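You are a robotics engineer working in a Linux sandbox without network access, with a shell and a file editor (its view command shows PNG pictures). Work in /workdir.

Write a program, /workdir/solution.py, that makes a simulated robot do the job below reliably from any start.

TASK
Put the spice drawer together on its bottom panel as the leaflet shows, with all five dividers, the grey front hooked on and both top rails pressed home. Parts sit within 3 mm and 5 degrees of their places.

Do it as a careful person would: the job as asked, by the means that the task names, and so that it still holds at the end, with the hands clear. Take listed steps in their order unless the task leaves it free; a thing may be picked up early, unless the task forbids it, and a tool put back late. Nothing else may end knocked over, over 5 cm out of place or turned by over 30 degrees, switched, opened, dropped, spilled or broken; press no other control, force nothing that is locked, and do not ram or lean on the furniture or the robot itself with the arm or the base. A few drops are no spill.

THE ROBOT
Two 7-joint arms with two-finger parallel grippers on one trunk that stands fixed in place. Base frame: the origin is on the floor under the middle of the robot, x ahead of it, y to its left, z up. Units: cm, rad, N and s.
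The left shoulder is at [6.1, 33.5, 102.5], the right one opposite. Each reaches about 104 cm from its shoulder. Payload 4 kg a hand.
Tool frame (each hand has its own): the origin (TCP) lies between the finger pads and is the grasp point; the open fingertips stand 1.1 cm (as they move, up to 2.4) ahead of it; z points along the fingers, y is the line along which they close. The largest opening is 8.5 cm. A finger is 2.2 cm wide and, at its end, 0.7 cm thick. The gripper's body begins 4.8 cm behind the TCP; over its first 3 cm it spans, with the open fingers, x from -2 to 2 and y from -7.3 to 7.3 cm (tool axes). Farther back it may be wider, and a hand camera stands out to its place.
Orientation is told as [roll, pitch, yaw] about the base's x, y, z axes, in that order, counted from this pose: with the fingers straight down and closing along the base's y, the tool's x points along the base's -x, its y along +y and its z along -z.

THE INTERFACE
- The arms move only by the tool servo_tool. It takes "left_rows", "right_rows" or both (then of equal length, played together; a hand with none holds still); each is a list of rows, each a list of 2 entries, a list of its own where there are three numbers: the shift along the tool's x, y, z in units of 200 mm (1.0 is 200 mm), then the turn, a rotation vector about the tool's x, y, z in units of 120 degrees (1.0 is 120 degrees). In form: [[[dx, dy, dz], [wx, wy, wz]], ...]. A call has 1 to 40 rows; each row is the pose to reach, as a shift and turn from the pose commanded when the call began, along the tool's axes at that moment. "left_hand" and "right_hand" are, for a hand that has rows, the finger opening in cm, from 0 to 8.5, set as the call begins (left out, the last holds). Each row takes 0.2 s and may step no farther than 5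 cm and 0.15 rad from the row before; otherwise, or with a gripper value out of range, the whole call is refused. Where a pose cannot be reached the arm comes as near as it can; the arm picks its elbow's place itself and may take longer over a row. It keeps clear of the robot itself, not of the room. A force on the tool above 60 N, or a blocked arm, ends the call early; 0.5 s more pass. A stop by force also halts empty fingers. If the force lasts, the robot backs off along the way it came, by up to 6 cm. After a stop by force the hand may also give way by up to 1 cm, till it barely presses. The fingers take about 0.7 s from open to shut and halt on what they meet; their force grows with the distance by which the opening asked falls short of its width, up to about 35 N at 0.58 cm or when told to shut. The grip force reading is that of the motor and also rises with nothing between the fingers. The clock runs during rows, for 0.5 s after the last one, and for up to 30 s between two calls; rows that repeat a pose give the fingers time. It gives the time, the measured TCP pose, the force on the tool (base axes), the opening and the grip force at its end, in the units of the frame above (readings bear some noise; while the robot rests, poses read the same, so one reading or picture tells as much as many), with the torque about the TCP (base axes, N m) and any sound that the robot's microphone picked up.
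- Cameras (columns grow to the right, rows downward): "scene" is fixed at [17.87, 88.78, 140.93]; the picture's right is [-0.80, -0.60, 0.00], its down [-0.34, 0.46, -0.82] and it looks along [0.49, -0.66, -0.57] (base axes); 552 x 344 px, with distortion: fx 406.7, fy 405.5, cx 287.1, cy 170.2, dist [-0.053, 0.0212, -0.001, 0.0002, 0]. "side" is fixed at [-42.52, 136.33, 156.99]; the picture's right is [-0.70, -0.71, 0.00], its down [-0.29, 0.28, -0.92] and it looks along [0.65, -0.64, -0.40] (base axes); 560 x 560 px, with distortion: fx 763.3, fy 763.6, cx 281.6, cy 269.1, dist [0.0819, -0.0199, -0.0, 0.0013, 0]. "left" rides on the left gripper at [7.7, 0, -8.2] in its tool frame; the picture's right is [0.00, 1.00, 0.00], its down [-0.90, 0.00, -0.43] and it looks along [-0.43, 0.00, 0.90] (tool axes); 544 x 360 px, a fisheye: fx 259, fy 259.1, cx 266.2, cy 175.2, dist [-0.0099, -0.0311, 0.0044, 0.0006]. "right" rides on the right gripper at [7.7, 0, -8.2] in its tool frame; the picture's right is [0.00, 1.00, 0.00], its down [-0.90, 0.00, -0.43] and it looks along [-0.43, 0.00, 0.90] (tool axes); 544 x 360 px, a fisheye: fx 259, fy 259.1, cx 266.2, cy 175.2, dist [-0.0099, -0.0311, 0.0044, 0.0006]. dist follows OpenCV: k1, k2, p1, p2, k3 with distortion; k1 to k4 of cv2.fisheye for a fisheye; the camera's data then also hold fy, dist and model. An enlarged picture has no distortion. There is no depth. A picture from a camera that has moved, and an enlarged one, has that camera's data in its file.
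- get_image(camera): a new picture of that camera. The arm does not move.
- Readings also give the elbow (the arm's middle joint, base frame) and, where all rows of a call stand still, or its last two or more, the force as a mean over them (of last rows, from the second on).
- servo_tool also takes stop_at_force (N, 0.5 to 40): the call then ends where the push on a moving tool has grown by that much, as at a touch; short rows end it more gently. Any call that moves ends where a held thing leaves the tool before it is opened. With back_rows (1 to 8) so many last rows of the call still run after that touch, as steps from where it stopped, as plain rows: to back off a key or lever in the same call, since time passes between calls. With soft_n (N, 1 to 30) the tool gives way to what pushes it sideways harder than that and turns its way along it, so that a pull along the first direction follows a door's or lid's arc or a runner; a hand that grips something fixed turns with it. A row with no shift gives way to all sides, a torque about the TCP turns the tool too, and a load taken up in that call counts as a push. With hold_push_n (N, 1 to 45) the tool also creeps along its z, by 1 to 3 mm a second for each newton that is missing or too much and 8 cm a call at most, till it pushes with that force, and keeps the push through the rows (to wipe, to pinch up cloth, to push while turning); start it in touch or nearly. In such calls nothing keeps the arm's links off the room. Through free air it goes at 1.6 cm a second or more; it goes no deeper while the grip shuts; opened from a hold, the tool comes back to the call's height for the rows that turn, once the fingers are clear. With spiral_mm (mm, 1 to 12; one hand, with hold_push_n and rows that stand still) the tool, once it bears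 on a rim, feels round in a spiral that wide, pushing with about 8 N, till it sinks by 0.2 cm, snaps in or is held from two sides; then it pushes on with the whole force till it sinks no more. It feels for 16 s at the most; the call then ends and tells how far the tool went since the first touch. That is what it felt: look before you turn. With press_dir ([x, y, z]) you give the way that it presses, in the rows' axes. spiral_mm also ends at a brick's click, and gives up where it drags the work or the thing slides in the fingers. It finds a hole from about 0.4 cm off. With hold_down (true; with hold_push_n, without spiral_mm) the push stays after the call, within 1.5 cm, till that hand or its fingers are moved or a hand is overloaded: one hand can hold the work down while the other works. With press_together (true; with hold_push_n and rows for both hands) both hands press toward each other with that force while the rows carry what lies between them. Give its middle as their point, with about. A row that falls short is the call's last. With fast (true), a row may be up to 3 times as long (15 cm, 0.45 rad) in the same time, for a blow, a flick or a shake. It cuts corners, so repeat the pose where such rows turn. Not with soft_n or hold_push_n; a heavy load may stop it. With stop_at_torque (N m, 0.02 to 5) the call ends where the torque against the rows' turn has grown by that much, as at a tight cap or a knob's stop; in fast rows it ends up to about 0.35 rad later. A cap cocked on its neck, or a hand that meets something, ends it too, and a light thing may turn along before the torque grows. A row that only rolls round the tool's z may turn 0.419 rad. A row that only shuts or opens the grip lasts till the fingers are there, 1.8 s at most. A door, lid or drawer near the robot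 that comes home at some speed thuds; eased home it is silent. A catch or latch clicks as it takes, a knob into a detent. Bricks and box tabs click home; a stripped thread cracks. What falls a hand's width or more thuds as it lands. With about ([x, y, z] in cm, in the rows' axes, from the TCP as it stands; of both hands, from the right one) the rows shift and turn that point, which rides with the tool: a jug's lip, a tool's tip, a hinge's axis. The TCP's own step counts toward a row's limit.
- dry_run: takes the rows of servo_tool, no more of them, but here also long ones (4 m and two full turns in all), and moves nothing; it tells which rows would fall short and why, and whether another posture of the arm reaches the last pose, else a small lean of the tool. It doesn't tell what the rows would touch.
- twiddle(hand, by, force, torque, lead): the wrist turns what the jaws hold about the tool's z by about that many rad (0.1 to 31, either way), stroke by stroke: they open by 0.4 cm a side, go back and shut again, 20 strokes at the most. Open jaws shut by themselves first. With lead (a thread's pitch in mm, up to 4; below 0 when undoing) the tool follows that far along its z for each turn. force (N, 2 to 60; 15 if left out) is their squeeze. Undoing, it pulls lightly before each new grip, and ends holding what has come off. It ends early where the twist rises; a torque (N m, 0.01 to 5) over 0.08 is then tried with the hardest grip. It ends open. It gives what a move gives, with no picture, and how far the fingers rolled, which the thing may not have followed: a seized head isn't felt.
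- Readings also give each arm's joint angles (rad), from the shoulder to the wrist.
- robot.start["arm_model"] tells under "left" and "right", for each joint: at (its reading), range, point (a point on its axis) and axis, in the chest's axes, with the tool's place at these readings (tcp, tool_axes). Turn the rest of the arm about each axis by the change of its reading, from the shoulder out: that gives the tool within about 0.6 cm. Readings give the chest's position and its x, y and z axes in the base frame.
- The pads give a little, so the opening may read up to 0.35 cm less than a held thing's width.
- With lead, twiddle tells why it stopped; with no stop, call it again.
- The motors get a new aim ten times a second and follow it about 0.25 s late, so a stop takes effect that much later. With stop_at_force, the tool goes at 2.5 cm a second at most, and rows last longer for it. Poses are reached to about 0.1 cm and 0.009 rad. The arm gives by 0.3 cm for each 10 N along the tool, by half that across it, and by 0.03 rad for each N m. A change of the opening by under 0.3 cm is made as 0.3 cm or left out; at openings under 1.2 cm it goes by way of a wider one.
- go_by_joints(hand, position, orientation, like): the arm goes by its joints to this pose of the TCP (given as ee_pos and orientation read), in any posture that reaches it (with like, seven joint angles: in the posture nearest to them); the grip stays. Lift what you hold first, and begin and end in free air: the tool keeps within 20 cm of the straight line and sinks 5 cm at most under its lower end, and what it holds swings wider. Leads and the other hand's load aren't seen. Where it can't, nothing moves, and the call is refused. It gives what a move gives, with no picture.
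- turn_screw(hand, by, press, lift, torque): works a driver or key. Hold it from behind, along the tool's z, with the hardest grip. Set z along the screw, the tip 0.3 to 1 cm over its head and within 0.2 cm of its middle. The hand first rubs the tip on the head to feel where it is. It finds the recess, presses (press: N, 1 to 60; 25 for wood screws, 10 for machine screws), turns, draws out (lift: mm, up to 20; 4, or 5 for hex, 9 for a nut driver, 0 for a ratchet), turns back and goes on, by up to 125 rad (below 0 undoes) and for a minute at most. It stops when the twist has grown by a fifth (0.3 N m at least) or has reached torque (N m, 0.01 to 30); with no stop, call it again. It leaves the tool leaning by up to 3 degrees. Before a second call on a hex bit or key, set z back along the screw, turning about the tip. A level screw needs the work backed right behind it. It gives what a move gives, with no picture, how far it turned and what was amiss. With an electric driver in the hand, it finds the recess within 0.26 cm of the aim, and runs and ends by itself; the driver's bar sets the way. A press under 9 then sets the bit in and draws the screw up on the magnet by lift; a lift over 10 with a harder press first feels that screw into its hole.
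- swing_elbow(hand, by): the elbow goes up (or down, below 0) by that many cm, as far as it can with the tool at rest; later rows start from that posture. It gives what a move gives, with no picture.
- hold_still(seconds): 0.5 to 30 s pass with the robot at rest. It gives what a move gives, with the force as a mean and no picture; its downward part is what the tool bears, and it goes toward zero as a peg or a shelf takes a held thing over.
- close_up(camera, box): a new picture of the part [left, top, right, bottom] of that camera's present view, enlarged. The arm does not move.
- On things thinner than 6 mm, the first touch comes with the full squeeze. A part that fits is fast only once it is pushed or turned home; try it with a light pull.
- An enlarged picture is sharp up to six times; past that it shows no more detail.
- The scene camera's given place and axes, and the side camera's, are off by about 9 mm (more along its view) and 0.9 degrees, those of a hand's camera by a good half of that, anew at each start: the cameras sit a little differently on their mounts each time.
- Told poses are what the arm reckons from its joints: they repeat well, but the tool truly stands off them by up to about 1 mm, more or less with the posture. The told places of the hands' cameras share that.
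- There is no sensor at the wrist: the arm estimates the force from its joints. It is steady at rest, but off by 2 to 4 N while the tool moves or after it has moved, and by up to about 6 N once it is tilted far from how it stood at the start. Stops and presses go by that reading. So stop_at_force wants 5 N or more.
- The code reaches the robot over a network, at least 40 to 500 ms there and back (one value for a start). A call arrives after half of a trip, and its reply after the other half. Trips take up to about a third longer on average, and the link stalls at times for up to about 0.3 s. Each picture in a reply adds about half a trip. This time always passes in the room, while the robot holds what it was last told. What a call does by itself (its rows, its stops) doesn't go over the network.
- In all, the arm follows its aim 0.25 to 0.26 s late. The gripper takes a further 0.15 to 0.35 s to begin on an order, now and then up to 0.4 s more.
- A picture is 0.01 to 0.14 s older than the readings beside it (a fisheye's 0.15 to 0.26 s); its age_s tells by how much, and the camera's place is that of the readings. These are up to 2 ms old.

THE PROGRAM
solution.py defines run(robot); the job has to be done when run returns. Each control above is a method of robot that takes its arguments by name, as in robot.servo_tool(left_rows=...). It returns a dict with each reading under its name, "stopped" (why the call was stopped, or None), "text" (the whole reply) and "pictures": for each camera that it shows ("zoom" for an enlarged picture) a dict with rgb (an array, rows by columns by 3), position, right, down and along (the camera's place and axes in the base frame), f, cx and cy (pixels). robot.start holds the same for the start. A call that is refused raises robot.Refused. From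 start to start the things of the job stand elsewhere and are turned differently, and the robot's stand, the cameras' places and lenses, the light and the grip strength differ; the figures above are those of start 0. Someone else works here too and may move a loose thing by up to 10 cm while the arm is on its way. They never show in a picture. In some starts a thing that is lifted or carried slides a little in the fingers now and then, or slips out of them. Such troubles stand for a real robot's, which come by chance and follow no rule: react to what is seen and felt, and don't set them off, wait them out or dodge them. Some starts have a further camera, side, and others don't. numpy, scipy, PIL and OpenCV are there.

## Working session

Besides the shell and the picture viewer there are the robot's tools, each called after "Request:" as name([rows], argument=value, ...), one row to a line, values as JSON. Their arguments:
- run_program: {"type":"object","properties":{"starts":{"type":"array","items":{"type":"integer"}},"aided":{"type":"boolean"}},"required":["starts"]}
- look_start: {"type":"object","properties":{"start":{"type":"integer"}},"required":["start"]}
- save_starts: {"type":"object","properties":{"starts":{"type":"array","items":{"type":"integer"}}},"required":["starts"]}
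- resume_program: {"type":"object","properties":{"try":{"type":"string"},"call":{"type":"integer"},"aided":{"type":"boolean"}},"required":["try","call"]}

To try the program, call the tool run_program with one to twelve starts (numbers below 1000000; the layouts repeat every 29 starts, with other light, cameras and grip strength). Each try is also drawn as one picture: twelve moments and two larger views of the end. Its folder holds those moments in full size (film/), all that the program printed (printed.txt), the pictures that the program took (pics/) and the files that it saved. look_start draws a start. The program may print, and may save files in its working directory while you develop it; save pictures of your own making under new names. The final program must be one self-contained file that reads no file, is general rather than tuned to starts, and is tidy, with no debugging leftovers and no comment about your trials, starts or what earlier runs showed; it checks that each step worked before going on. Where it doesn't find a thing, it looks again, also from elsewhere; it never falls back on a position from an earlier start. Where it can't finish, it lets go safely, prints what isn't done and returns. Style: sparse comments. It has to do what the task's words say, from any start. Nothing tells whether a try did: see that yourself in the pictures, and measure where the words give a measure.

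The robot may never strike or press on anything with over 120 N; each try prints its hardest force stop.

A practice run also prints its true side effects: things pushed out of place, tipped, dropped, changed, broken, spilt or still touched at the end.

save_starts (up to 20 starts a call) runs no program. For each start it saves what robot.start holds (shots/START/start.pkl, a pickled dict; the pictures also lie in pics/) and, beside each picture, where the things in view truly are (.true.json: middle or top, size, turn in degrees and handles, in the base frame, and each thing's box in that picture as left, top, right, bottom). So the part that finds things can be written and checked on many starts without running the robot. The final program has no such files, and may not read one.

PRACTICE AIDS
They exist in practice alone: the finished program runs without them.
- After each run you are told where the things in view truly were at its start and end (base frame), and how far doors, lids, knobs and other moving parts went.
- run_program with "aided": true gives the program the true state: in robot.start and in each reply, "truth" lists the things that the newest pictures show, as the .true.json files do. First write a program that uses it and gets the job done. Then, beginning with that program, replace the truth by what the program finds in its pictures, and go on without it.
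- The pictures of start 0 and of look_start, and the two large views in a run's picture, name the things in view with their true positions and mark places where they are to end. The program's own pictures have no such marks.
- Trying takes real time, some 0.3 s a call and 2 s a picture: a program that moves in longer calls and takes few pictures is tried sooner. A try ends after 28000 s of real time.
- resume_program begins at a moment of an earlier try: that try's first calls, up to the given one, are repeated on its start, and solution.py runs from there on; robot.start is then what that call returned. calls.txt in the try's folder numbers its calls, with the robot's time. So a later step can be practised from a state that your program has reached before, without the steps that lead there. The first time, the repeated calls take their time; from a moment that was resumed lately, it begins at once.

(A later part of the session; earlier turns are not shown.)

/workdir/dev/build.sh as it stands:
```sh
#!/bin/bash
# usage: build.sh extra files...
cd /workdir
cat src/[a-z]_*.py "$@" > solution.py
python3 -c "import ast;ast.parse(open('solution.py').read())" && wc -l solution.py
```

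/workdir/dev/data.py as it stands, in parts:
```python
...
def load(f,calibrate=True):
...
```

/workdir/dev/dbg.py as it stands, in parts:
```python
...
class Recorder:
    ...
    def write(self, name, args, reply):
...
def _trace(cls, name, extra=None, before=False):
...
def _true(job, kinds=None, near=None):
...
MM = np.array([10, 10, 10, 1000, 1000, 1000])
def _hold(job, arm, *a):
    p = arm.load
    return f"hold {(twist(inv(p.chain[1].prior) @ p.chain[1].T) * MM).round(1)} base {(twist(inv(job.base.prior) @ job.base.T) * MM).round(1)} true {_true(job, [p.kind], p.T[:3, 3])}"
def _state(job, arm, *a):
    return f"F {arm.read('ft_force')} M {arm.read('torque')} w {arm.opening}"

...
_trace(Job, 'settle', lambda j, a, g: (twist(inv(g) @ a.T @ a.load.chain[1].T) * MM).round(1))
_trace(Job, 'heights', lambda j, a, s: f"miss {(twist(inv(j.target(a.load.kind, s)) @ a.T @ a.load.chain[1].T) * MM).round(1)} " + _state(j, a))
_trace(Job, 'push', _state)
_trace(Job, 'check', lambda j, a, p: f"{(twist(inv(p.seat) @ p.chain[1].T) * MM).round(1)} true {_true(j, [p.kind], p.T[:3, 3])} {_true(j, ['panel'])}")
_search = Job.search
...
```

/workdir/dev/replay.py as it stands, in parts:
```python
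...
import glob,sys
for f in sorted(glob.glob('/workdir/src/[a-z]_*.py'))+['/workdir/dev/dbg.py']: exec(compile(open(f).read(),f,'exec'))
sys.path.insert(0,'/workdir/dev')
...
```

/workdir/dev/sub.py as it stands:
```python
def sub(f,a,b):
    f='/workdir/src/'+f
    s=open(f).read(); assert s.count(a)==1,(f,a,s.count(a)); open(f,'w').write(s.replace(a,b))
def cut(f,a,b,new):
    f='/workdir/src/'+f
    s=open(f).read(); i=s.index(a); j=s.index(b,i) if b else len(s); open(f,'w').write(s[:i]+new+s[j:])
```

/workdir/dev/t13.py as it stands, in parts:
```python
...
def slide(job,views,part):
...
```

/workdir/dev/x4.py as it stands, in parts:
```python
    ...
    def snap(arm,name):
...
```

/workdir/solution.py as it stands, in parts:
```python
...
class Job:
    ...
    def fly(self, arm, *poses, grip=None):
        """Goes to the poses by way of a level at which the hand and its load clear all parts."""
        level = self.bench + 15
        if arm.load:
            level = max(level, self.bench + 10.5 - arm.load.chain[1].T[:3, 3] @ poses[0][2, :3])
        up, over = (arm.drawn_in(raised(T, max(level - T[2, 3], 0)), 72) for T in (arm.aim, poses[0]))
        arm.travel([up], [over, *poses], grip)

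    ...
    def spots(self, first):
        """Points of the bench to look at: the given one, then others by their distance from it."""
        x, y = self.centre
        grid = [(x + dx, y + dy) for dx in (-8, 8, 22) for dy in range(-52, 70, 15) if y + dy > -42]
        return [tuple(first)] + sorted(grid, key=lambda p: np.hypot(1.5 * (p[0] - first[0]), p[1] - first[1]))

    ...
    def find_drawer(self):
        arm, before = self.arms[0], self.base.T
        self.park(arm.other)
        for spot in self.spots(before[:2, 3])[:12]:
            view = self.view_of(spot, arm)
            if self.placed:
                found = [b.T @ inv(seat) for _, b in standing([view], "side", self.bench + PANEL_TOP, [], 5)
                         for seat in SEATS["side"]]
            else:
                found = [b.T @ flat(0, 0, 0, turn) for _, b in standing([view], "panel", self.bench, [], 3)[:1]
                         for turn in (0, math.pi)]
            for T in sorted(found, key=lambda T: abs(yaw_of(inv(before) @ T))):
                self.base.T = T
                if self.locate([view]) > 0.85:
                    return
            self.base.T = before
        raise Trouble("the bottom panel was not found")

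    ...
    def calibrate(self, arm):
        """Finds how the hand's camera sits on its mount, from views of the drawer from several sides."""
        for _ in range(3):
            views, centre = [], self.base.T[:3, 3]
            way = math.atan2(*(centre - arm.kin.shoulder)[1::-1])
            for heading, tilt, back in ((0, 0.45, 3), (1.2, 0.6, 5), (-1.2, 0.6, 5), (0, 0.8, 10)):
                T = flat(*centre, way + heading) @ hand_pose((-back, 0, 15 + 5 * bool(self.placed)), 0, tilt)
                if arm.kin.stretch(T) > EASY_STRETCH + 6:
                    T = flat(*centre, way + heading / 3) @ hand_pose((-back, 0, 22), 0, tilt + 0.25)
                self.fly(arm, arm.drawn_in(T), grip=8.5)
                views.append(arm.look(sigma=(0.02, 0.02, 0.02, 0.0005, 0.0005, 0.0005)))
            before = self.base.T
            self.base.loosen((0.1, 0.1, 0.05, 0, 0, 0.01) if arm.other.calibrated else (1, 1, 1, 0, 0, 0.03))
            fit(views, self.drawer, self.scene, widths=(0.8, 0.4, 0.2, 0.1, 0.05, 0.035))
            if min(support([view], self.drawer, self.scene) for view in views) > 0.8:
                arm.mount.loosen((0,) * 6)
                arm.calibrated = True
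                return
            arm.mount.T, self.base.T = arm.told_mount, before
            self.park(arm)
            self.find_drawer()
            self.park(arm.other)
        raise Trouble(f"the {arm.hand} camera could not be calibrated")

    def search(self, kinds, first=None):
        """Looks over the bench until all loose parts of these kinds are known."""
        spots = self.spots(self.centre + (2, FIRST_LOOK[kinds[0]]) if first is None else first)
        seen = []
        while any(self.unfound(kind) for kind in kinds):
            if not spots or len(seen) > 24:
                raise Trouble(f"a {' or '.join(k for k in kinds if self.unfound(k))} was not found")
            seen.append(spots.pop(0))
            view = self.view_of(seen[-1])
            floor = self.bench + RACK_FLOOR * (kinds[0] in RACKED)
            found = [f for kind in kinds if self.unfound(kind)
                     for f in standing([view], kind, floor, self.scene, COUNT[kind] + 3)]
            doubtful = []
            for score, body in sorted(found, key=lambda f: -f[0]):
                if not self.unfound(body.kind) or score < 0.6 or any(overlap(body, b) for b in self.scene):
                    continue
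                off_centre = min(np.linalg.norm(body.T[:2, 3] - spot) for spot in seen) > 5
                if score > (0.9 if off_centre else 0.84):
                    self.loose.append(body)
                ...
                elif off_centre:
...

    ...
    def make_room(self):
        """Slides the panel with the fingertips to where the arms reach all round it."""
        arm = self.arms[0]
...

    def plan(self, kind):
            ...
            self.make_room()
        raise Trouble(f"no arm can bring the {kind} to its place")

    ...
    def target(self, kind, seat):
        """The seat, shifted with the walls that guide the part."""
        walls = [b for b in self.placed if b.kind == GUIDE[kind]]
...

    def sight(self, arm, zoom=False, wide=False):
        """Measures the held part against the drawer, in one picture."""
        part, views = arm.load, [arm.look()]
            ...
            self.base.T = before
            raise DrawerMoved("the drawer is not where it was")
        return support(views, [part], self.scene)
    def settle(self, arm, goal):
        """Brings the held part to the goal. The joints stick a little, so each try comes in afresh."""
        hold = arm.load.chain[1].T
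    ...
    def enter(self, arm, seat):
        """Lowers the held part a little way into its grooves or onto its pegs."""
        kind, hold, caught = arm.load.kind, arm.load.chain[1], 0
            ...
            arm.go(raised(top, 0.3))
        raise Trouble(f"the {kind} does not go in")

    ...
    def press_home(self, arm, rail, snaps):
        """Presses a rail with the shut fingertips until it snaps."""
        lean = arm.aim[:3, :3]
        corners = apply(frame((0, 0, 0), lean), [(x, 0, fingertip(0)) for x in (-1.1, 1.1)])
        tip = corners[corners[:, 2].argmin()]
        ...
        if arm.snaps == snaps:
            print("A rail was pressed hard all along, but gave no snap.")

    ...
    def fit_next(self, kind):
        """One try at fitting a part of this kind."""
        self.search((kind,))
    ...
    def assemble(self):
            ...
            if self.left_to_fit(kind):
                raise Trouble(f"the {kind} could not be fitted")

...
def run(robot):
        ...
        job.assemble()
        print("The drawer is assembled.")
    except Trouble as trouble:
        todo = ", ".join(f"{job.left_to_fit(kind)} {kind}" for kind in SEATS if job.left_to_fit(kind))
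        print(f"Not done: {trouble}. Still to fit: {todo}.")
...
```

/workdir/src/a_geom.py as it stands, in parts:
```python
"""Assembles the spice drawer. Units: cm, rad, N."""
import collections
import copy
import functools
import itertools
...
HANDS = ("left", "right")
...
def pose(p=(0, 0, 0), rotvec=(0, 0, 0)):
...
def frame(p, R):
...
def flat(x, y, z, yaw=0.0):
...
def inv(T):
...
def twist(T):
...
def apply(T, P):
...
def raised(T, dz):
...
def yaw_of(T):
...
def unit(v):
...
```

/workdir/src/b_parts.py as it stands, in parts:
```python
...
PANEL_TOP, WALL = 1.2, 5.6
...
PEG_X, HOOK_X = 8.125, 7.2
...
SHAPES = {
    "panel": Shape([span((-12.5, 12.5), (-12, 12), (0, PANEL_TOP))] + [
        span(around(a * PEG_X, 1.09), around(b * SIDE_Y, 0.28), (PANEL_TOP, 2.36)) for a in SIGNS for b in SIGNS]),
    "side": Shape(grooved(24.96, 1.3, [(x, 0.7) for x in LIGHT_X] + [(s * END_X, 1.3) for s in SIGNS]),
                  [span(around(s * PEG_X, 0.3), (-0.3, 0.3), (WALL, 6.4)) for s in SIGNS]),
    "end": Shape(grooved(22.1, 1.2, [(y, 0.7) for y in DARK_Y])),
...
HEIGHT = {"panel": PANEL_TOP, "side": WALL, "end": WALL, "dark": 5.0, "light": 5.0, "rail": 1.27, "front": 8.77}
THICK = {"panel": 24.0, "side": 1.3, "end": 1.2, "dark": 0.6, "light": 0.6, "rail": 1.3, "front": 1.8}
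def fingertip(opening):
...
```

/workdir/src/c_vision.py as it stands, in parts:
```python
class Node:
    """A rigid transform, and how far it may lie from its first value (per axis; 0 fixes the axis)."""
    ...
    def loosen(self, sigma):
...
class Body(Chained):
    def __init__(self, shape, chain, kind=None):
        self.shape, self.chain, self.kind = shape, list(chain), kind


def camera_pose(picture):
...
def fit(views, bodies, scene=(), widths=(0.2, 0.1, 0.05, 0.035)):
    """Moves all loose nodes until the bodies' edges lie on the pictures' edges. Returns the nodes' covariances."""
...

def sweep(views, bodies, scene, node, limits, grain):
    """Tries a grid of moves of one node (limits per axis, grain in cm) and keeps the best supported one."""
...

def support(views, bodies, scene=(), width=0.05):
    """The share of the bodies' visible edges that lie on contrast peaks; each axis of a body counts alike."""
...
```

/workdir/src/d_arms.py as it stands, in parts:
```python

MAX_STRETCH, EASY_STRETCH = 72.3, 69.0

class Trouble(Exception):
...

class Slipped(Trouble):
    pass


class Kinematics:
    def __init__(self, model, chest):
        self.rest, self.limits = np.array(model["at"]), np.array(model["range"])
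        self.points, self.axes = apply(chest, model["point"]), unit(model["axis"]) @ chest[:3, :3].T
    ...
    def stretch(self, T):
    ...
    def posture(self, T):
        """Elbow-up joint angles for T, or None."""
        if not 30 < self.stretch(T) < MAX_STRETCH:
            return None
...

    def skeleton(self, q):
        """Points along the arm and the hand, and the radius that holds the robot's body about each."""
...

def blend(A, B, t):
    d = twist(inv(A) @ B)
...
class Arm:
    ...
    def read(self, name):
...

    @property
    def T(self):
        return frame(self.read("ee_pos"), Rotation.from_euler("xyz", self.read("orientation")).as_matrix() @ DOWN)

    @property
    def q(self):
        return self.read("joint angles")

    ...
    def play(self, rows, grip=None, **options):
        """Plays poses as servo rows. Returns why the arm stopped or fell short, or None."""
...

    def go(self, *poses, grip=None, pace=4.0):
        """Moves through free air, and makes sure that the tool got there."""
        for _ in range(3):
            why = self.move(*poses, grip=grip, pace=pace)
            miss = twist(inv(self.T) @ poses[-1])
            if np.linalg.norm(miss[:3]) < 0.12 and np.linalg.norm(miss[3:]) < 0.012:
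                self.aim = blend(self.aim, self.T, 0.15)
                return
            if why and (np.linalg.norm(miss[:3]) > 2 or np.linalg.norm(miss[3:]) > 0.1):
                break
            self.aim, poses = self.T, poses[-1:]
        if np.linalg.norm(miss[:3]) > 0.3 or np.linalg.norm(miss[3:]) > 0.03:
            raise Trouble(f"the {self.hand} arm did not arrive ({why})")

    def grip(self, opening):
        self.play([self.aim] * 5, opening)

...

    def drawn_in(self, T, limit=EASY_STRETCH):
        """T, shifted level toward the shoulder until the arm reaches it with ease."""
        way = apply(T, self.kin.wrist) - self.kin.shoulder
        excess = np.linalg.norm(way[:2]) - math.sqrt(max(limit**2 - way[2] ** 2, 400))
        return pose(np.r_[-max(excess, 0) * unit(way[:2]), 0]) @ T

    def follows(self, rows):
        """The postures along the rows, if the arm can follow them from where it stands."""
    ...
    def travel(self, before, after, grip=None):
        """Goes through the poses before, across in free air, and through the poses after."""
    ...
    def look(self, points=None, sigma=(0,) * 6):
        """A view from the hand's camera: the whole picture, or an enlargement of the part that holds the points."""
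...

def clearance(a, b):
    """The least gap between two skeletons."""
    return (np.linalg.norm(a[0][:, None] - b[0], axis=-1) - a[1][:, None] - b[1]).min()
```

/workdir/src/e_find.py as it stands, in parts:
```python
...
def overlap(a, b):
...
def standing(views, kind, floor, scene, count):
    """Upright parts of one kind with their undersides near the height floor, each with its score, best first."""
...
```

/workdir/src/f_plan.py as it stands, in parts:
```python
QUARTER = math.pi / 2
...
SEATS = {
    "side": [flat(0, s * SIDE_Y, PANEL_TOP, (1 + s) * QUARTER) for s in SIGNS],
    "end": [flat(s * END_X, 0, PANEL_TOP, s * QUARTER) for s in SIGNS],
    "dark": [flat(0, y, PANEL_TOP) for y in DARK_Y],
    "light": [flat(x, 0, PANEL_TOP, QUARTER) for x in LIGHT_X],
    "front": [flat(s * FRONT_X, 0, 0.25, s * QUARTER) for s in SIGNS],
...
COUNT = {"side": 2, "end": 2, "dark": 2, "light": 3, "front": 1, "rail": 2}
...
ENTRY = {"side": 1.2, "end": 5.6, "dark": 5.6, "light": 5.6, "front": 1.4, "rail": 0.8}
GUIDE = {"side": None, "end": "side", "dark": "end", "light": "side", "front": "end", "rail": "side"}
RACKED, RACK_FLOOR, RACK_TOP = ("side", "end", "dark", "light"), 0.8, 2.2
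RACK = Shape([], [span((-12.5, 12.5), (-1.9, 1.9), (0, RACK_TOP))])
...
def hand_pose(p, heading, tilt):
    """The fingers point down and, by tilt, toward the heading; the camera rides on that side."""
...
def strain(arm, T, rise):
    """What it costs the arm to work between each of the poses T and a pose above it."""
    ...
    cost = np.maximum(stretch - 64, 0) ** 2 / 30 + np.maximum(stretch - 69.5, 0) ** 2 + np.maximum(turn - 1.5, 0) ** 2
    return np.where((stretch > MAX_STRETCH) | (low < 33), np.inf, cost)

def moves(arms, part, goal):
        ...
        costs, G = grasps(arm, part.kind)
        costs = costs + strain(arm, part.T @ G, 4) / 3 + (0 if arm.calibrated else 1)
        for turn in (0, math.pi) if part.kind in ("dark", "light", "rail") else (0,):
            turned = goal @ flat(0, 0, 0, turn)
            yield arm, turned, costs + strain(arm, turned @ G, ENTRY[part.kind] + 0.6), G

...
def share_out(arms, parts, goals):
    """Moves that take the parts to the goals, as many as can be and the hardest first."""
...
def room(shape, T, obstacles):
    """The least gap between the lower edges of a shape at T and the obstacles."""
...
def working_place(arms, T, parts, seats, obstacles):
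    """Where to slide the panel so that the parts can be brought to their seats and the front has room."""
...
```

```bash
cd /workdir; cp -r src dev/src_016; python3 - <<'E'
exec(open('/workdir/dev/sub.py').read())
# arms
sub('d_arms.py','MAX_STRETCH, EASY_STRETCH = 72.3, 69.0','# Limits for the distance from shoulder to wrist.\nMAX_STRETCH, EASY_STRETCH, MIN_STRETCH = 72.3, 69.0, 33.0')
sub('d_arms.py','''class Slipped(Trouble):
    pass
''','''class Slipped(Trouble):
    """The held part has slid in the fingers, or out of them."""


class Missing(Trouble):
    """A loose part is not where it was seen."""
''')
sub('d_arms.py','if not 30 < self.stretch(T) < MAX_STRETCH','if not MIN_STRETCH - 3 < self.stretch(T) < MAX_STRETCH')
cut('d_arms.py','    def skeleton','def blend','\n')
cut('d_arms.py','\n\ndef clearance',None,'')
cut('d_arms.py','    def drawn_in','    def follows','''    def drawn_in(self, T, limit=EASY_STRETCH):
        """T, shifted level toward the shoulder or away from it until the arm reaches it with ease."""
        way = apply(T, self.kin.wrist) - self.kin.shoulder
        near, far = (math.sqrt(max(stretch**2 - way[2] ** 2, 400)) for stretch in (MIN_STRETCH, limit))
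        return pose(np.r_[np.clip(np.linalg.norm(way[:2]), near, far) * unit(way[:2]) - way[:2], 0]) @ T

''')
cut('d_arms.py','    def go(self','    def grip','''    def go(self, *poses, grip=None, pace=4.0):
        """Moves through free air, and makes sure that the tool got there."""
        for _ in range(3):
            why = self.move(*poses, grip=grip, pace=pace)
            miss = twist(inv(self.T) @ poses[-1])
            shift, turn = np.linalg.norm(miss[:3]), np.linalg.norm(miss[3:])
            if shift < 0.12 and turn < 0.012:
                self.aim = blend(self.aim, self.T, 0.15)
                return
            if why and (shift > 2 or turn > 0.1) and (len(poses) > 1 or "left the tool" not in why):
                break
            self.aim, poses = self.T, poses[-1:]
        if shift > 0.3 or turn > 0.03:
            raise Trouble(f"the {self.hand} arm did not arrive ({why})")

''')
cut('c_vision.py','def sweep','def support','')
sub('c_vision.py','''        self.shape, self.chain, self.kind = shape, list(chain), kind
''','''        self.shape, self.chain, self.kind = shape, list(chain), kind
        self.home, self.seat, self.bad_grasps = None, None, []
''')
sub('f_plan.py','(low < 33)','(low < MIN_STRETCH)')
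sub('f_plan.py','''        costs = costs + strain(arm, part.T @ G, 4) / 3 + (0 if arm.calibrated else 1)
''','''        costs = costs + strain(arm, part.T @ G, 4) / 3 + (0 if arm.calibrated else 1)
        for bad in part.bad_grasps:
            costs = costs + 2 * (np.abs(G - bad)[:, :3, :3].max((1, 2)) < 0.05)
''')
E
cat > src/g_job.py <<'E'


BENCH = 74.0
# Kinds that stand together, and where to look first for them, counted sideways from the panel.
GROUPS = {("dark", "light"): -25, ("side", "end"): 28, ("front",): 48, ("rail",): -38}
# Shifts tried after a part has landed on a rim: along it, and across it at the end that was caught.
NUDGES = [(0, 0), (0, 0), (0, 0.08), (0, -0.08), (0.1, 0), (-0.1, 0), (0, 0.15), (0, -0.15), (0.2, 0), (-0.2, 0)]
FIRM_HOLD = (0.05, 0.05, 0.05, 0.001, 0.004, 0.004)
TIPS = [(-11, 0, 0), (11, 0, 0)]


def group_of(kind):
    return next(kinds for kinds in GROUPS if kind in kinds)


class Job:
    def __init__(self, robot):
        readings = dict(robot.start)
        self.arms = [Arm(robot, hand, readings) for hand in HANDS]
        self.arms[0].other, self.arms[1].other = self.arms[::-1]
        self.base = Node(flat(65, 20, BENCH))
        self.panel = Body(SHAPES["panel"], [self.base], "panel")
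        self.loose, self.placed, self.racks = [], [], []
        self.centre = self.base.T[:2, 3]
        self.random = np.random.default_rng(0)

    @property
    def bench(self):
        return self.base.T[2, 3]

    @property
    def drawer(self):
        return [self.panel] + self.placed

    @property
    def scene(self):
        return self.drawer + self.loose

    def left_to_fit(self, kind):
        return COUNT[kind] - sum(b.kind == kind for b in self.placed)

    def unfound(self, kind):
        return self.left_to_fit(kind) - sum(b.kind == kind for b in self.loose)

    def free_seats(self, kind):
        return [seat for seat in SEATS[kind] if self.left_to_fit(kind) and all(b.seat is not seat for b in self.placed)]

    def fly(self, arm, *poses, grip=None):
        """Goes to the poses by way of a level at which the hand and its load clear all parts."""
        level = self.bench + 15
        if arm.load:
            level = max(level, self.bench + 10.5 - arm.hold[:3, 3] @ poses[0][2, :3])
        up, over = (arm.drawn_in(raised(T, max(level - T[2, 3], 0)), 72) for T in (arm.aim, poses[0]))
        arm.travel([up], [over, *poses], grip)

    def park(self, arm):
        T = hand_pose((40, 45 * np.sign(arm.kin.shoulder[1]), self.bench + 32), 0, 0.3)
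        if np.linalg.norm(arm.T[:3, 3] - T[:3, 3]) > 3:
            self.fly(arm, T)

    def use(self, arm):
        self.park(arm.other)
        if not arm.calibrated:
            self.calibrate(arm)

    # Finding things

    def spots(self, first):
        """Points of the bench to look at: the given one, then others by their distance from it."""
        x, y = self.centre
        grid = [(x + dx, y + dy) for dx in (-8, 8, 22) for dy in range(-52, 70, 15) if y + dy > -42]
        return [tuple(first)] + sorted(grid, key=lambda p: np.hypot(1.5 * (p[0] - first[0]), p[1] - first[1]))

    def view_from(self, arm, T, sigma=(0,) * 6):
        """A view from T, or from as near to it as the arm comes."""
        with contextlib.suppress(Trouble):
            self.fly(arm, arm.drawn_in(T), grip=8.5)
        return arm.look(sigma=sigma)

    def view_of(self, spot, arm=None):
        T = hand_pose((min(spot[0] - 8, self.centre[0] + 16), max(spot[1], -38), self.bench + 26), 0, 0.5)
        if arm is None:
            left, right = self.arms
            arm = left if left.kin.stretch(T) < max(EASY_STRETCH + 4, right.kin.stretch(T)) else right
            self.use(arm)
        return self.view_from(arm, T)

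    def find_drawer(self):
        arm, before = self.arms[0], self.base.T
        self.park(arm.other)
        for spot in self.spots(before[:2, 3])[:12]:
            view = self.view_of(spot, arm)
            if self.placed:
                kind = "rail" if self.left_to_fit("rail") < 2 else "side"
                found = standing([view], kind, self.bench + SEATS[kind][0][2, 3], [], 5)
                found = [b.T @ inv(seat) for _, b in found[:4] for seat in SEATS[kind]] + [before]
            else:
                found = [b.T for _, b in standing([view], "panel", self.bench, [], 3)[:1]]
            fits = []
            for T, turn in itertools.product(found, (0, math.pi)):
                self.base.T = T @ flat(0, 0, 0, turn)
                if not self.placed or abs(yaw_of(inv(before) @ self.base.T)) < QUARTER:
                    fits.append((self.locate([view]), self.base.T))
            score, self.base.T = max(fits + [(0.78, before)], key=lambda f: f[0])
            if score > 0.78:
                return
        raise Trouble("the bottom panel was not found")

    def locate(self, views, wide=True):
        """Fits the drawer and a held part to the views. Returns how well the drawer fits."""
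        self.base.loosen((0.5, 0.5, 0.05, 0.001, 0.001, 0.03))
        bodies = self.drawer + [arm.load for arm in self.arms if arm.load]
        fit(views, bodies, self.scene, widths=(0.4, 0.2, 0.1, 0.05, 0.035) if wide else (0.1, 0.05, 0.035))
        self.base.T = flat(*self.base.T[:3, 3], yaw_of(self.base.T))
        return support(views, self.drawer, bodies + self.loose)

    def calibrate(self, arm):
        """Finds how the hand's camera sits on its mount, from views of the drawer from several sides."""
        for _ in range(3):
            views, before = [], self.base.T
            way = math.atan2(*(before[:3, 3] - arm.kin.shoulder)[1::-1])
            for heading, tilt, back in ((0, 0.45, 3), (1.2, 0.6, 5), (-1.2, 0.6, 5), (0, 0.8, 10)):
                T = flat(*before[:3, 3], way + heading) @ hand_pose((-back, 0, 15 + 5 * bool(self.placed)), 0, tilt)
                if arm.kin.stretch(T) > EASY_STRETCH + 6:
                    T = flat(*before[:3, 3], way + heading / 3) @ hand_pose((-back, 0, 22), 0, tilt + 0.25)
                views.append(self.view_from(arm, T, (0.02, 0.02, 0.02, 0.0005, 0.0005, 0.0005)))
            self.base.loosen((0.1, 0.1, 0.05, 0, 0, 0.01) if arm.other.calibrated else (1, 1, 1, 0, 0, 0.03))
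            fit(views, self.drawer, self.scene, widths=(0.8, 0.4, 0.2, 0.1, 0.05, 0.035))
            if min(support([view], self.drawer, self.scene) for view in views) > 0.77:
                arm.mount.loosen((0,) * 6)
                arm.calibrated = True
                return
            arm.mount.T, self.base.T = arm.told_mount, before
            self.find_drawer()
            self.park(arm.other)
        raise Trouble(f"the {arm.hand} camera could not be calibrated")

    def search(self, kinds, first=None):
        """Looks over the bench until all loose parts of these kinds are known."""
        spots = self.spots(self.centre + (2, GROUPS[kinds]) if first is None else first)
        seen = []
        while any(self.unfound(kind) for kind in kinds):
            if not spots or len(seen) > 24:
                raise Trouble(f"a {' or '.join(k for k in kinds if self.unfound(k))} was not found")
            seen.append(spots.pop(0))
            view = self.view_of(seen[-1])
            floor = self.bench + RACK_FLOOR * (kinds[0] in RACKED)
            found = [f for kind in kinds if self.unfound(kind)
                     for f in standing([view], kind, floor, self.scene, COUNT[kind] + 3)]
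            doubtful = []
            for score, body in sorted(found, key=lambda f: -f[0]):
                if not self.unfound(body.kind) or score < 0.6 or any(overlap(body, b) for b in self.scene):
                    continue
                off_centre = min(np.linalg.norm(body.T[:2, 3] - spot) for spot in seen) > 5
                if score > (0.9 if off_centre else 0.84):
                    self.loose.append(body)
                    if body.kind in RACKED:
                        self.racks.append(Body(RACK, [Node(raised(body.T, -RACK_FLOOR))]))
                elif off_centre:
                    doubtful.append(body)
            spots[:0] = [tuple(b.T[:2, 3]) for b in doubtful if self.unfound(b.kind)][:1]

    def confirm(self, part, view):
        """Refines a loose part's place from close by, and makes sure that it stands as it was found."""
        node, start, fits = part.chain[0], part.T, []
        for turn in (0, math.pi) if part.kind in ("side", "end") else (0,):
            node.T = start @ flat(0, 0, 0, turn)
            node.loosen((0.5, 0.5, 0, 0, 0, 0.03))
            fit([view], [part], self.scene, widths=(0.3, 0.15, 0.07, 0.035))
            fits.append((support([view], [part], self.scene), node.T))
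        score, node.T = max(fits, key=lambda f: f[0])
        if score < 0.78:
            raise Missing(f"the {part.kind} is not where it was")
        if score > fits[0][0]:
            raise Trouble(f"the {part.kind} faces the other way")

    def slid(self, arm, views):
        """Whether the held part has moved in the fingers. If so, its hold is measured anew."""
        part, node = arm.load, arm.load.chain[1]
        part.chain[0] = views[0].chain[0]
        score = support(views, [part], self.scene)
        if score > 0.9:
            return False
        probe, pivot = Node(node.T), inv(node.T)[:3, 3]
        ghost, fits = Body(part.shape, [part.chain[0], probe]), [(score + 0.1, node.T)]
        for drop, pitch in itertools.product((0, 0.5, 1, 1.5), (0, -0.08, 0.08, -0.2, 0.2)):
            probe.T = node.T @ pose(pivot - (0, 0, drop), (0, pitch, 0)) @ pose(-pivot)
            probe.loosen((0.2, 0.02, 0.5, 0.001, 0.015, 0.002))
            fit(views, [ghost], self.scene)
            fits.append((support(views, [ghost], self.scene) - 0.2 * abs(pitch), probe.T))
        T = max(fits, key=lambda f: f[0])[1]
        if np.abs(apply(T, TIPS) - apply(node.T, TIPS)).max() < 0.15:
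            return score < 0.7
        node.T = T
        node.loosen(FIRM_HOLD)
        return True

    def sight(self, arm, zoom=False, wide=False):
        """Measures the held part against the drawer, in one picture."""
        part, views = arm.load, [arm.look()]
        if self.slid(arm, views):
            raise Slipped(f"the {part.kind} slid in the fingers")
        if zoom:
            s, x = np.sign(inv(arm.hold)[0, 0]), part.shape.hi[0]
            end = itertools.product((s * (x - 5), s * (x + 1.5)), (-2, 2), (-1, HEIGHT[part.kind]))
            views.append(arm.look(apply(part.T, list(end))))
            views[1].chain[0] = part.chain[0]
        before = self.base.T
        if self.locate(views, wide) < 0.75:
            self.base.T = before
            raise Trouble("the drawer is not where it was")

    # Moving things

    def make_room(self):
        """Slides the panel with the fingertips to where the arms reach all round it."""
        arm, seats = self.arms[0], {kind: self.free_seats(kind) for kind in SEATS}
        obstacles = self.racks + [b for b in self.loose if b.kind not in RACKED]
        goal = working_place(self.arms, self.base.T, self.loose, seats, obstacles)[:2, 3]
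        for near_enough in (0.5, 1.2, 1.2):
            shift = np.r_[goal - self.base.T[:2, 3], 0]
            if np.linalg.norm(shift) < near_enough:
                return
            self.use(arm)
            top = PANEL_TOP + HEIGHT["dark"] * (self.left_to_fit("dark") < 2) + fingertip(6.5)
            presses = [self.base.T @ hand_pose((0, 0, top), heading, 0) for heading in (0, math.pi)]
            T = arm.drawn_in(max(presses, key=lambda T: T[:2, 0] @ (T[:2, 3] - arm.kin.shoulder[:2])), 70)
            self.fly(arm, raised(T, 1), grip=6.5)
            arm.move(raised(T, -0.8), pace=0.3, stop_at_force=6)
            arm.move(*[arm.aim] * 5, pose(shift + 0.5 * unit(shift)) @ arm.aim, pace=0.5, hold_push_n=20)
            arm.move(raised(arm.aim, 1), pace=0.3)
            arm.go(frame(arm.T[:3, 3] + (0, 0, 2), T[:3, :3]))
            self.base.T = pose(shift) @ self.base.T
            self.find_drawer()

    def plan(self, kind):
        for last_try in (False, True):
            goals = [self.base.T @ seat for seat in self.free_seats(kind)]
            if kind == "front" and not last_try:
                goals = [goal for goal in goals if room(SHAPES[kind], goal, self.racks) > 0.4]
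            plan = share_out(self.arms, [b for b in self.loose if b.kind == kind], goals)
            if plan:
                return plan[0]
            self.make_room()
        raise Trouble(f"no arm can bring the {kind} to its place")

    def take(self, arm, part, G):
        """Grips a loose part, measures how it lies in the fingers and lifts it off."""
        kind, node = part.kind, part.chain[0]
        self.fly(arm, arm.drawn_in(raised(part.T @ G, 9), 71), grip=THICK[kind] + 1.8)
        self.confirm(part, arm.look())
        arm.go(raised(part.T @ G, 3.5))
        if arm.move(part.T @ G, stop_at_force=8, pace=0.5):
            raise Missing(f"the fingers met something on their way to the {kind}")
        arm.grip(0)
        view = arm.look()
        node.loosen((0.2, 0.2, 0.03, 0.005, 0.003, 0.02))
        fit([view], [part], self.scene)
        if abs(arm.opening - THICK[kind]) > 0.2 or support([view], [part], self.scene) < 0.75:
            raise Missing(f"the fingers did not close on the {kind}")
        self.loose.remove(part)
        arm.load, part.home = part, node.T
        part.chain = [view.chain[0], Node(inv(view.chain[0].T) @ node.T, FIRM_HOLD)]
        arm.go(raised(arm.aim, 2.5), pace=0.8)
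        if self.slid(arm, [arm.look()]):
            raise Slipped(f"the {kind} slid in the fingers")

    def release(self, arm, kind):
        arm.load = None
        arm.play([arm.T] * 2)
        arm.grip(THICK[kind] + 1.4)
        arm.go(raised(arm.aim, 3.5), pace=2)

    def put_back(self, arm):
        part = arm.load
        if np.linalg.norm((arm.T @ arm.hold - part.home)[:2, 3]) > 1:
            arm.go(raised(arm.aim, 1.5), pace=0.5)
            self.fly(arm, arm.drawn_in(raised(part.home, 3) @ inv(arm.hold), 72))
            self.slid(arm, [arm.look()])
            arm.go(raised(part.home, 2) @ inv(arm.hold))
            self.settle(arm, raised(part.home, 2))
        self.sink(arm, part.home)
        part.chain = [Node(part.home)]
        self.loose.append(part)
        self.release(arm, part.kind)

    # Fitting parts

    def target(self, kind, seat):
        """The seat, shifted with the walls that guide the part."""
        walls = [b for b in self.placed if b.kind == GUIDE[kind]]
        if not walls:
            return self.base.T @ seat
        tips = []
        for tip in apply(seat, TIPS):
            wall = min(walls, key=lambda b: abs(apply(inv(b.seat), tip)[1]))
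            tips.append(apply(wall.chain[1].T @ inv(wall.seat), tip))
        way = tips[1] - tips[0]
        return self.base.T @ flat(*np.mean(tips, 0)[:2], seat[2, 3], math.atan2(way[1], way[0]))

    def settle(self, arm, goal):
        """Brings the held part to the goal. The joints stick a little, so each try comes in afresh."""
        aim = goal @ inv(arm.hold)
        for k in range(10):
            miss = twist(inv(goal) @ arm.T @ arm.hold)
            if abs(miss[5]) < 0.0015 + 0.0002 * k and np.abs(miss[3:5]).max() < 0.006:
                break
            arm.play([raised(aim, 0.8) @ pose((0, 0, 0), self.random.normal(0, 0.02, 3)), aim, aim])
        for k in range(12):
            miss = twist(inv(goal) @ arm.T @ arm.hold)
            if np.abs(miss[:2]).max() < 0.02 + 0.002 * k and abs(miss[2]) < 0.08:
                break
            aim = frame((goal - arm.T @ arm.hold + arm.T)[:3, 3], arm.aim[:3, :3])
            away = np.r_[self.random.normal(0, 0.3, 2), self.random.uniform(0.5, 1)]
            arm.play([pose(away) @ aim, aim, aim])

    def heights(self, arm, goal):
        """How far the two ends of the held part are above the goal."""
        return apply(inv(goal) @ arm.T @ arm.hold, TIPS)[:, 2]

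    def enter(self, arm, seat):
        """Lowers the held part a little way into its grooves or onto its pegs."""
        kind, caught = arm.load.kind, 0
        entry = ENTRY[kind]
        # The front comes down with its foot swung out, clear of the panel's edge.
        lean = pose((0, 0, 5.2)) @ pose(rotvec=(-0.025 * (kind == "front"), 0, 0)) @ pose((0, 0, -5.2))
        for along, across in NUDGES:
            arm.go(raised(self.target(kind, seat), entry + 0.3) @ lean @ inv(arm.hold), pace=1.5)
            self.sight(arm, zoom=True)
            nudge = flat(along, across / (1 + abs(caught)), 0, across * caught / 22)
            self.settle(arm, raised(self.target(kind, seat), entry + 0.3) @ nudge @ lean)
            top = arm.aim
            arm.play([raised(top, -depth) for depth in (0.2, 0.4, 0.55, 0.7, 0.7, 0.7)])
            self.sight(arm)
            heights = self.heights(arm, self.base.T @ seat)
            if heights.max() < entry - 0.2:
                return
            caught = np.sign(heights[1] - heights[0]) * (np.ptp(heights) > 0.15)
            arm.go(raised(top, 0.3))
        raise Trouble(f"the {kind} does not go in")

    def sink(self, arm, goal):
        """Lowers the held part to the goal, working it past what it catches on. Returns whether it sits."""
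        line = arm.aim
        for k, (along, across) in enumerate(NUDGES):
            if k:
                arm.go(raised(arm.T, 0.4))
            aim = frame(np.r_[line[:2, 3] + goal[:2, :2] @ (along, across), arm.aim[2, 3]], line[:3, :3])
            arm.move(aim, raised(aim, -self.heights(arm, goal).mean() - 0.2), pace=0.25, stop_at_force=7)
            if self.heights(arm, goal).max() > 0.2:
                self.slid(arm, [arm.look()])
            if self.heights(arm, goal).max() < 0.2 + 0.01 * k:
                return True
        return False

    def push(self, arm, force):
        arm.play([arm.aim] * 10, hold_push_n=force, press_dir=(-arm.aim[2, :3]).tolist())

    def press_home(self, arm, rail, snaps):
        """Presses a rail with the shut fingertips until it snaps."""
        lean = arm.aim[:3, :3]
        corners = apply(frame((0, 0, 0), lean), [(x, 0, fingertip(0)) for x in (-1.1, 1.1)])
        tip = corners[corners[:, 2].argmin()]
        for x in (0, -PEG_X / 2, PEG_X / 2, -PEG_X, PEG_X, 0):
            T = frame(apply(rail.T, (x, 0, HEIGHT["rail"])) - tip, lean)
            if arm.snaps > snaps or arm.kin.stretch(raised(T, 2)) > MAX_STRETCH:
                continue
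            arm.go(raised(T, 2))
            arm.grip(0)
            arm.move(raised(T, -0.5), pace=0.3, stop_at_force=6)
            for force in (25, 45):
                if arm.snaps == snaps:
                    self.push(arm, force)
            arm.go(raised(T, 2))
        if arm.snaps == snaps:
            print("A rail was pressed hard all along, but gave no snap.")

    def fit_part(self, arm, seat):
        kind, snaps = arm.load.kind, arm.snaps
        over = raised(self.target(kind, seat), max(ENTRY[kind] + 2, 7.6 * (kind == "front")))
        over = over @ pose((0, -0.7 * (kind == "front"), 0)) @ inv(arm.hold)
        midway = pose((min(self.base.T[0, 3] - over[0, 3], 0), 0, 0)) @ over
        self.fly(arm, raised(midway, self.bench + 10.5 - (over @ arm.hold)[2, 3]), arm.drawn_in(raised(over, 3), 72),
                 arm.drawn_in(over, 72))
        self.sight(arm, wide=True)
        if kind == "front":
            arm.go(raised(self.target(kind, seat), ENTRY[kind] + 0.5) @ pose((0, -0.6, 0)) @ inv(arm.hold), pace=1.5)
        self.enter(arm, seat)
        if not self.sink(arm, self.base.T @ seat):
            raise Trouble(f"the {kind} sticks above its seat")
        for force in {"rail": (12, 20, 28), "front": ()}.get(kind, (8,)):
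            if arm.snaps == snaps:
                self.push(arm, force)
        self.release(arm, kind)

    def check(self, arm, part, seat):
        """Looks at a part that was let go over its seat. It counts as fitted if it sits there, else as loose."""
        kind = part.kind
        part.seat = min(self.free_seats(kind), key=lambda s: np.linalg.norm(s[:2, 3] - seat[:2, 3]))
        node = Node(inv(self.base.T) @ self.target(kind, part.seat))
        part.chain, probe, fits = [self.base, node], Node(part.home), [(0.6, part.home)]
        ghost = Body(part.shape, [probe])
        self.placed.append(part)
        for rise in (6, 7):
            arm.go(arm.drawn_in(raised(arm.aim, rise), 71))
            views = [arm.look()]
            self.locate(views)
            for height in np.arange(0, ENTRY[kind] + 0.4, 0.4):
                probe.T = raised(part.T, height)
                probe.loosen((0.15, 0.15, 0.15, 0.02, 0.01, 0.01))
                fit(views, [ghost], [b for b in self.scene if b is not part])
                score = support(views, [ghost], [b for b in self.scene if b is not part])
                fits.append((score - 0.18 * (height > 0), probe.T))
                if score > 0.9:
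                    break
            T = max(fits, key=lambda f: f[0])[1]
            miss = twist(inv(self.base.T @ part.seat) @ T)
            if np.abs(miss[:3]).max() < 0.3:
                node.T = part.seat @ flat(miss[0], miss[1], 0, miss[5])
                node.prior, node.sigma = part.seat, np.array((0.05, 0.05, 0, 0.02 * (kind == "front"), 0, 0.003))
                return True
        self.placed.remove(part)
        part.chain = [Node(T)]
        self.loose.append(part)
        return False

    def recover(self, arm, part, seat):
        """Frees the hand after a try that went wrong. Returns whether the part was lost over its seat."""
        if arm.load:
            with contextlib.suppress(Slipped):
                self.put_back(arm)
        if part in self.loose:
            self.release(arm, part.kind)
            return False
        over_seat = np.linalg.norm((arm.T @ part.chain[1].T - self.base.T @ seat)[:2, 3]) < 1.5
        self.release(arm, part.kind)
        if not over_seat:
            part.chain = [Node(part.home)]
            self.loose.append(part)
        return over_seat

    def fit_next(self, kind):
        """One try at fitting a part of this kind."""
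        kinds = group_of(kind)
        self.search(kinds)
        move = self.plan(kind)
        arm, part, seat = move.arm, move.part, inv(self.base.T) @ move.goal
        self.use(arm)
        snaps, place = arm.snaps, part.T[:2, 3]
        try:
            self.take(arm, part, move.grasp)
            self.fit_part(arm, seat)
        except Trouble as trouble:
            print(f"Trying again: {trouble}.")
            if not self.recover(arm, part, seat):
                if isinstance(trouble, Missing):
                    self.loose = [b for b in self.loose if b.kind not in kinds]
                    self.search(kinds, place)
                elif not isinstance(trouble, Slipped):
                    part.bad_grasps.append(move.grasp)
                    self.find_drawer()
                return
        lean = arm.aim[:3, :3]
        if self.check(arm, part, seat) and kind == "rail":
            self.press_home(arm, part, snaps)

    def assemble(self):
        self.find_drawer()
        self.calibrate(self.arms[0])
        self.centre = self.base.T[:2, 3]
        for kinds in list(GROUPS)[:3]:
            self.search(kinds)
        self.make_room()
        for kind in SEATS:
            for _ in range(COUNT[kind] + 8):
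                if self.left_to_fit(kind):
                    self.fit_next(kind)
            if self.left_to_fit(kind):
                raise Trouble(f"the {kind} could not be fitted")
        self.find_drawer()

    def withdraw(self):
        for arm in self.arms:
            if arm.load:
                with contextlib.suppress(Trouble):
                    self.put_back(arm)
            with contextlib.suppress(Trouble):
                if arm.load:
                    arm.move(raised(arm.aim, -20), pace=0.5, stop_at_force=6)
                    self.release(arm, arm.load.kind)
                self.park(arm)


def run(robot):
    job = Job(robot)
    try:
        job.assemble()
        print("The drawer is assembled.")
    except Trouble as trouble:
        todo = ", ".join(f"{job.left_to_fit(kind)} {kind}" for kind in SEATS if job.left_to_fit(kind))
        print(f"Not done: {trouble}. Still to fit: {todo or 'nothing'}.")
    job.withdraw()
E
python3 - <<'E'
exec(open('/workdir/dev/sub.py').read())
sub('a_geom.py','import collections\n','import collections\nimport contextlib\n')
sub('d_arms.py','''    @property
    def opening(self):''','''    @property
    def hold(self):
        """The held part's pose in the tool's axes."""
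        return self.load.chain[1].T

    @property
    def opening(self):''')
sub('g_job.py','''        lean = arm.aim[:3, :3]
        if self.check''','''        if self.check''')
E
grep -n "def blend" -B4 src/d_arms.py
```

```text
72-                return found
73-        return None
74-
75-
76:def blend(A, B, t):
```

```bash
cd /workdir; python3 - <<'E'
exec(open('/workdir/dev/sub.py').read())
cut('g_job.py','    def slid(self','    # Moving things','''    def slide(self, arm, views):
        """How far the held part has moved in the fingers. If it has, its hold is measured anew."""
        part, node = arm.load, arm.load.chain[1]
        part.chain[0] = views[0].chain[0]
        score = support(views, [part], self.scene)
        if score > 0.9:
            return 0
        probe, pivot = Node(node.T), inv(node.T)[:3, 3]
        ghost, fits = Body(part.shape, [part.chain[0], probe]), [(score + 0.1, node.T)]
        for drop, pitch in itertools.product((-0.4, 0, 0.5, 1, 1.5), (0, -0.04, 0.04, -0.1, 0.1, -0.2, 0.2)):
            probe.T = node.T @ pose(pivot - (0, 0, drop), (0, pitch, 0)) @ pose(-pivot)
            probe.loosen((0.2, 0.02, 0.5, 0.001, 0.008, 0.002))
            fit(views, [ghost], self.scene)
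            fits.append((support(views, [ghost], self.scene) - 0.03 * bool(pitch) - 0.2 * abs(pitch), probe.T))
        before, (score, node.T) = node.T, max(fits, key=lambda f: f[0])
        node.loosen(FIRM_HOLD)
        return np.abs(apply(node.T, TIPS) - apply(before, TIPS)).max() if score > 0.78 else math.inf

    def check_hold(self, arm, views):
        if self.slide(arm, views) > 0.6:
            raise Slipped(f"the {arm.load.kind} slid in the fingers")

    def sight(self, arm, zoom=False, wide=False):
        """Measures the held part against the drawer, in one picture."""
        part, views = arm.load, [arm.look()]
        (self.check_hold if wide else self.slide)(arm, views)
        if zoom:
            s, x = np.sign(inv(arm.hold)[0, 0]), part.shape.hi[0]
            end = itertools.product((s * (x - 5), s * (x + 1.5)), (-2, 2), (-1, HEIGHT[part.kind]))
            views.append(arm.look(apply(part.T, list(end))))
            views[1].chain[0] = part.chain[0]
        before = self.base.T
        if self.locate(views, wide) < 0.75:
            self.base.T = before
            raise Trouble("the drawer is not where it was")

''')
sub('g_job.py','''        if self.slid(arm, [arm.look()]):
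            raise Slipped(f"the {kind} slid in the fingers")
''','''        self.check_hold(arm, [arm.look()])
''')
sub('g_job.py','''        arm.go(raised(arm.aim, 3.5), pace=2)

    def put_back''','''        arm.move(raised(arm.aim, 3.5), pace=2)

    def put_back''')
sub('g_job.py','''            self.slid(arm, [arm.look()])
            arm.go(raised(part.home, 2) @ inv(arm.hold))
            self.settle(arm, raised(part.home, 2))
        self.sink(arm, part.home)
        part.chain = [Node(part.home)]
        self.loose.append(part)
        self.release(arm, part.kind)
''','''            self.slide(arm, [arm.look()])
        arm.go(raised(part.home, 2) @ inv(arm.hold), pace=1)
        self.settle(arm, raised(part.home, 2))
        self.sink(arm, part.home)
''')
sub('g_job.py','''                self.slid(arm, [arm.look()])
            if self.heights''','''                self.slide(arm, [arm.look()])
            if self.heights''')
cut('g_job.py','    def recover','    def fit_next','''    def recover(self, arm, part, seat):
        """Frees the hand after a try that went wrong. Returns whether the part was lost over its seat."""
        if arm.load:
            with contextlib.suppress(Slipped):
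                self.put_back(arm)
        tool = arm.T
        self.release(arm, part.kind)
        if part in self.loose:
            return False
        if np.linalg.norm((tool @ part.chain[1].T - self.base.T @ seat)[:2, 3]) < 1.5:
            return True
        part.chain = [Node(part.home)]
        self.loose.append(part)
        return False

''')
sub('g_job.py','''    def check(self, arm, part, seat):''','''    def check(self, arm, part, seat, snapped):''')
sub('g_job.py','''        part.chain, probe, fits = [self.base, node], Node(part.home), [(0.6, part.home)]
        ghost = Body(part.shape, [probe])
        self.placed.append(part)
''','''        part.chain, probe, others = [self.base, node], Node(part.home), self.scene
        ghost, fits = Body(part.shape, [probe]), [(0.6, part.T if snapped else part.home)]
        self.placed.append(part)
''')
sub('g_job.py','''            for height in np.arange(0, ENTRY[kind] + 0.4, 0.4):''','''            for height in [0] if snapped else np.arange(0, ENTRY[kind] + 0.4, 0.4):''')
sub('g_job.py','''                fit(views, [ghost], [b for b in self.scene if b is not part])
                score = support(views, [ghost], [b for b in self.scene if b is not part])
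''','''                fit(views, [ghost], others)
                score = support(views, [ghost], others)
''')
sub('g_job.py','''            if np.abs(miss[:3]).max() < 0.3:
                node.T''','''            if snapped or np.abs(miss[:3]).max() < 0.3:
                node.T''')
sub('g_job.py','''            arm.go(arm.drawn_in(raised(arm.aim, rise), 71))
            views''','''            arm.move(arm.drawn_in(raised(arm.aim, rise), 71))
            views''')
sub('g_job.py','''        if self.check(arm, part, seat) and kind == "rail":''','''        if self.check(arm, part, seat, arm.snaps > snaps) and kind == "rail":''')
sub('g_job.py','''                self.base.T = T @ flat(0, 0, 0, turn)
''','''                self.base.T = raised(T, (before - T)[2, 3] * arm.calibrated) @ flat(0, 0, 0, turn)
''')
cut('g_job.py','    def withdraw','def run(','''    def withdraw(self):
        """Sets down what a hand still holds, and takes both hands away."""
        for arm in self.arms:
            with contextlib.suppress(Trouble):
                if arm.load:
                    arm.move(raised(arm.aim, -20), pace=0.5, stop_at_force=6)
                    self.release(arm, arm.load.kind)
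            with contextlib.suppress(Trouble):
                self.park(arm)


''')
s=open('/workdir/dev/dbg.py').read()
s=s.replace("""_trace(Job, 'heights', lambda j, a, s: f"miss {(twist(inv(j.target(a.load.kind, s)) @ a.T @ a.load.chain[1].T) * MM).round(1)} " + _state(j, a))""","""_trace(Job, 'sink', lambda j, a, g: f"miss {(twist(inv(g) @ a.T @ a.hold) * MM).round(1)} " + _state(j, a))
_trace(Job, 'enter', lambda j, a, s: f"miss {(twist(inv(j.target(a.load.kind, s)) @ a.T @ a.hold) * MM).round(1)} " + _state(j, a))
_trace(Job, 'slide', lambda j, a, v: f"{support(v, [a.load], j.scene):.2f} {a.load.T[:3, 3].round(2)} true {_true(j, [a.load.kind], a.load.T[:3, 3])}")
_trace(Job, 'recover')
_trace(Job, 'locate')""")
s=s.replace("""_trace(Job, 'check', lambda j, a, p: f"{(twist(inv(p.seat) @ p.chain[1].T) * MM).round(1)} true""","""_trace(Job, 'check', lambda j, a, p, *r: f"{(twist(inv(j.base.T @ p.seat) @ p.T) * MM).round(1)} true""")
s=s.replace("""round(1)} true {_true(j, [p.kind], p.T[:3, 3])}"
def _state""","XX")
s=s.replace(""" true {_true(job, [p.kind], p.T[:3, 3])}"
def _state""",""""
def _state""")
open('/workdir/dev/dbg.py','w').write(s)
E
dev/build.sh dev/dbg.py; python3 -m pyflakes solution.py 2>&1 | head; python3 dev/replay.py runs/016_start103 60 | tail -12 | cut -c1-200
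```

```text
1454 solution.py
python3.13: No module named pyflakes
  [2-5] view_of((65.000,20.000), left) -> view 
      cand panel 0.95@67,23/180 0.95@67,23/-0 0.55@67,24/90 0.55@67,23/90 0.50@62,23/-0 0.50@62,23/90
  [5-5] locate((view)) -> 0.952 
  [5-5] locate((view)) -> 0.945 
  [0-5] find_drawer() -> None panel@[67.13 23.12 73.95]/179.6 true panel[66.7, 22.2, 75.2]/-90/t0/z[74.0, 76.4]
ended: EndOfLog('replay diverged at 13: get_image vs servo_tool')
```

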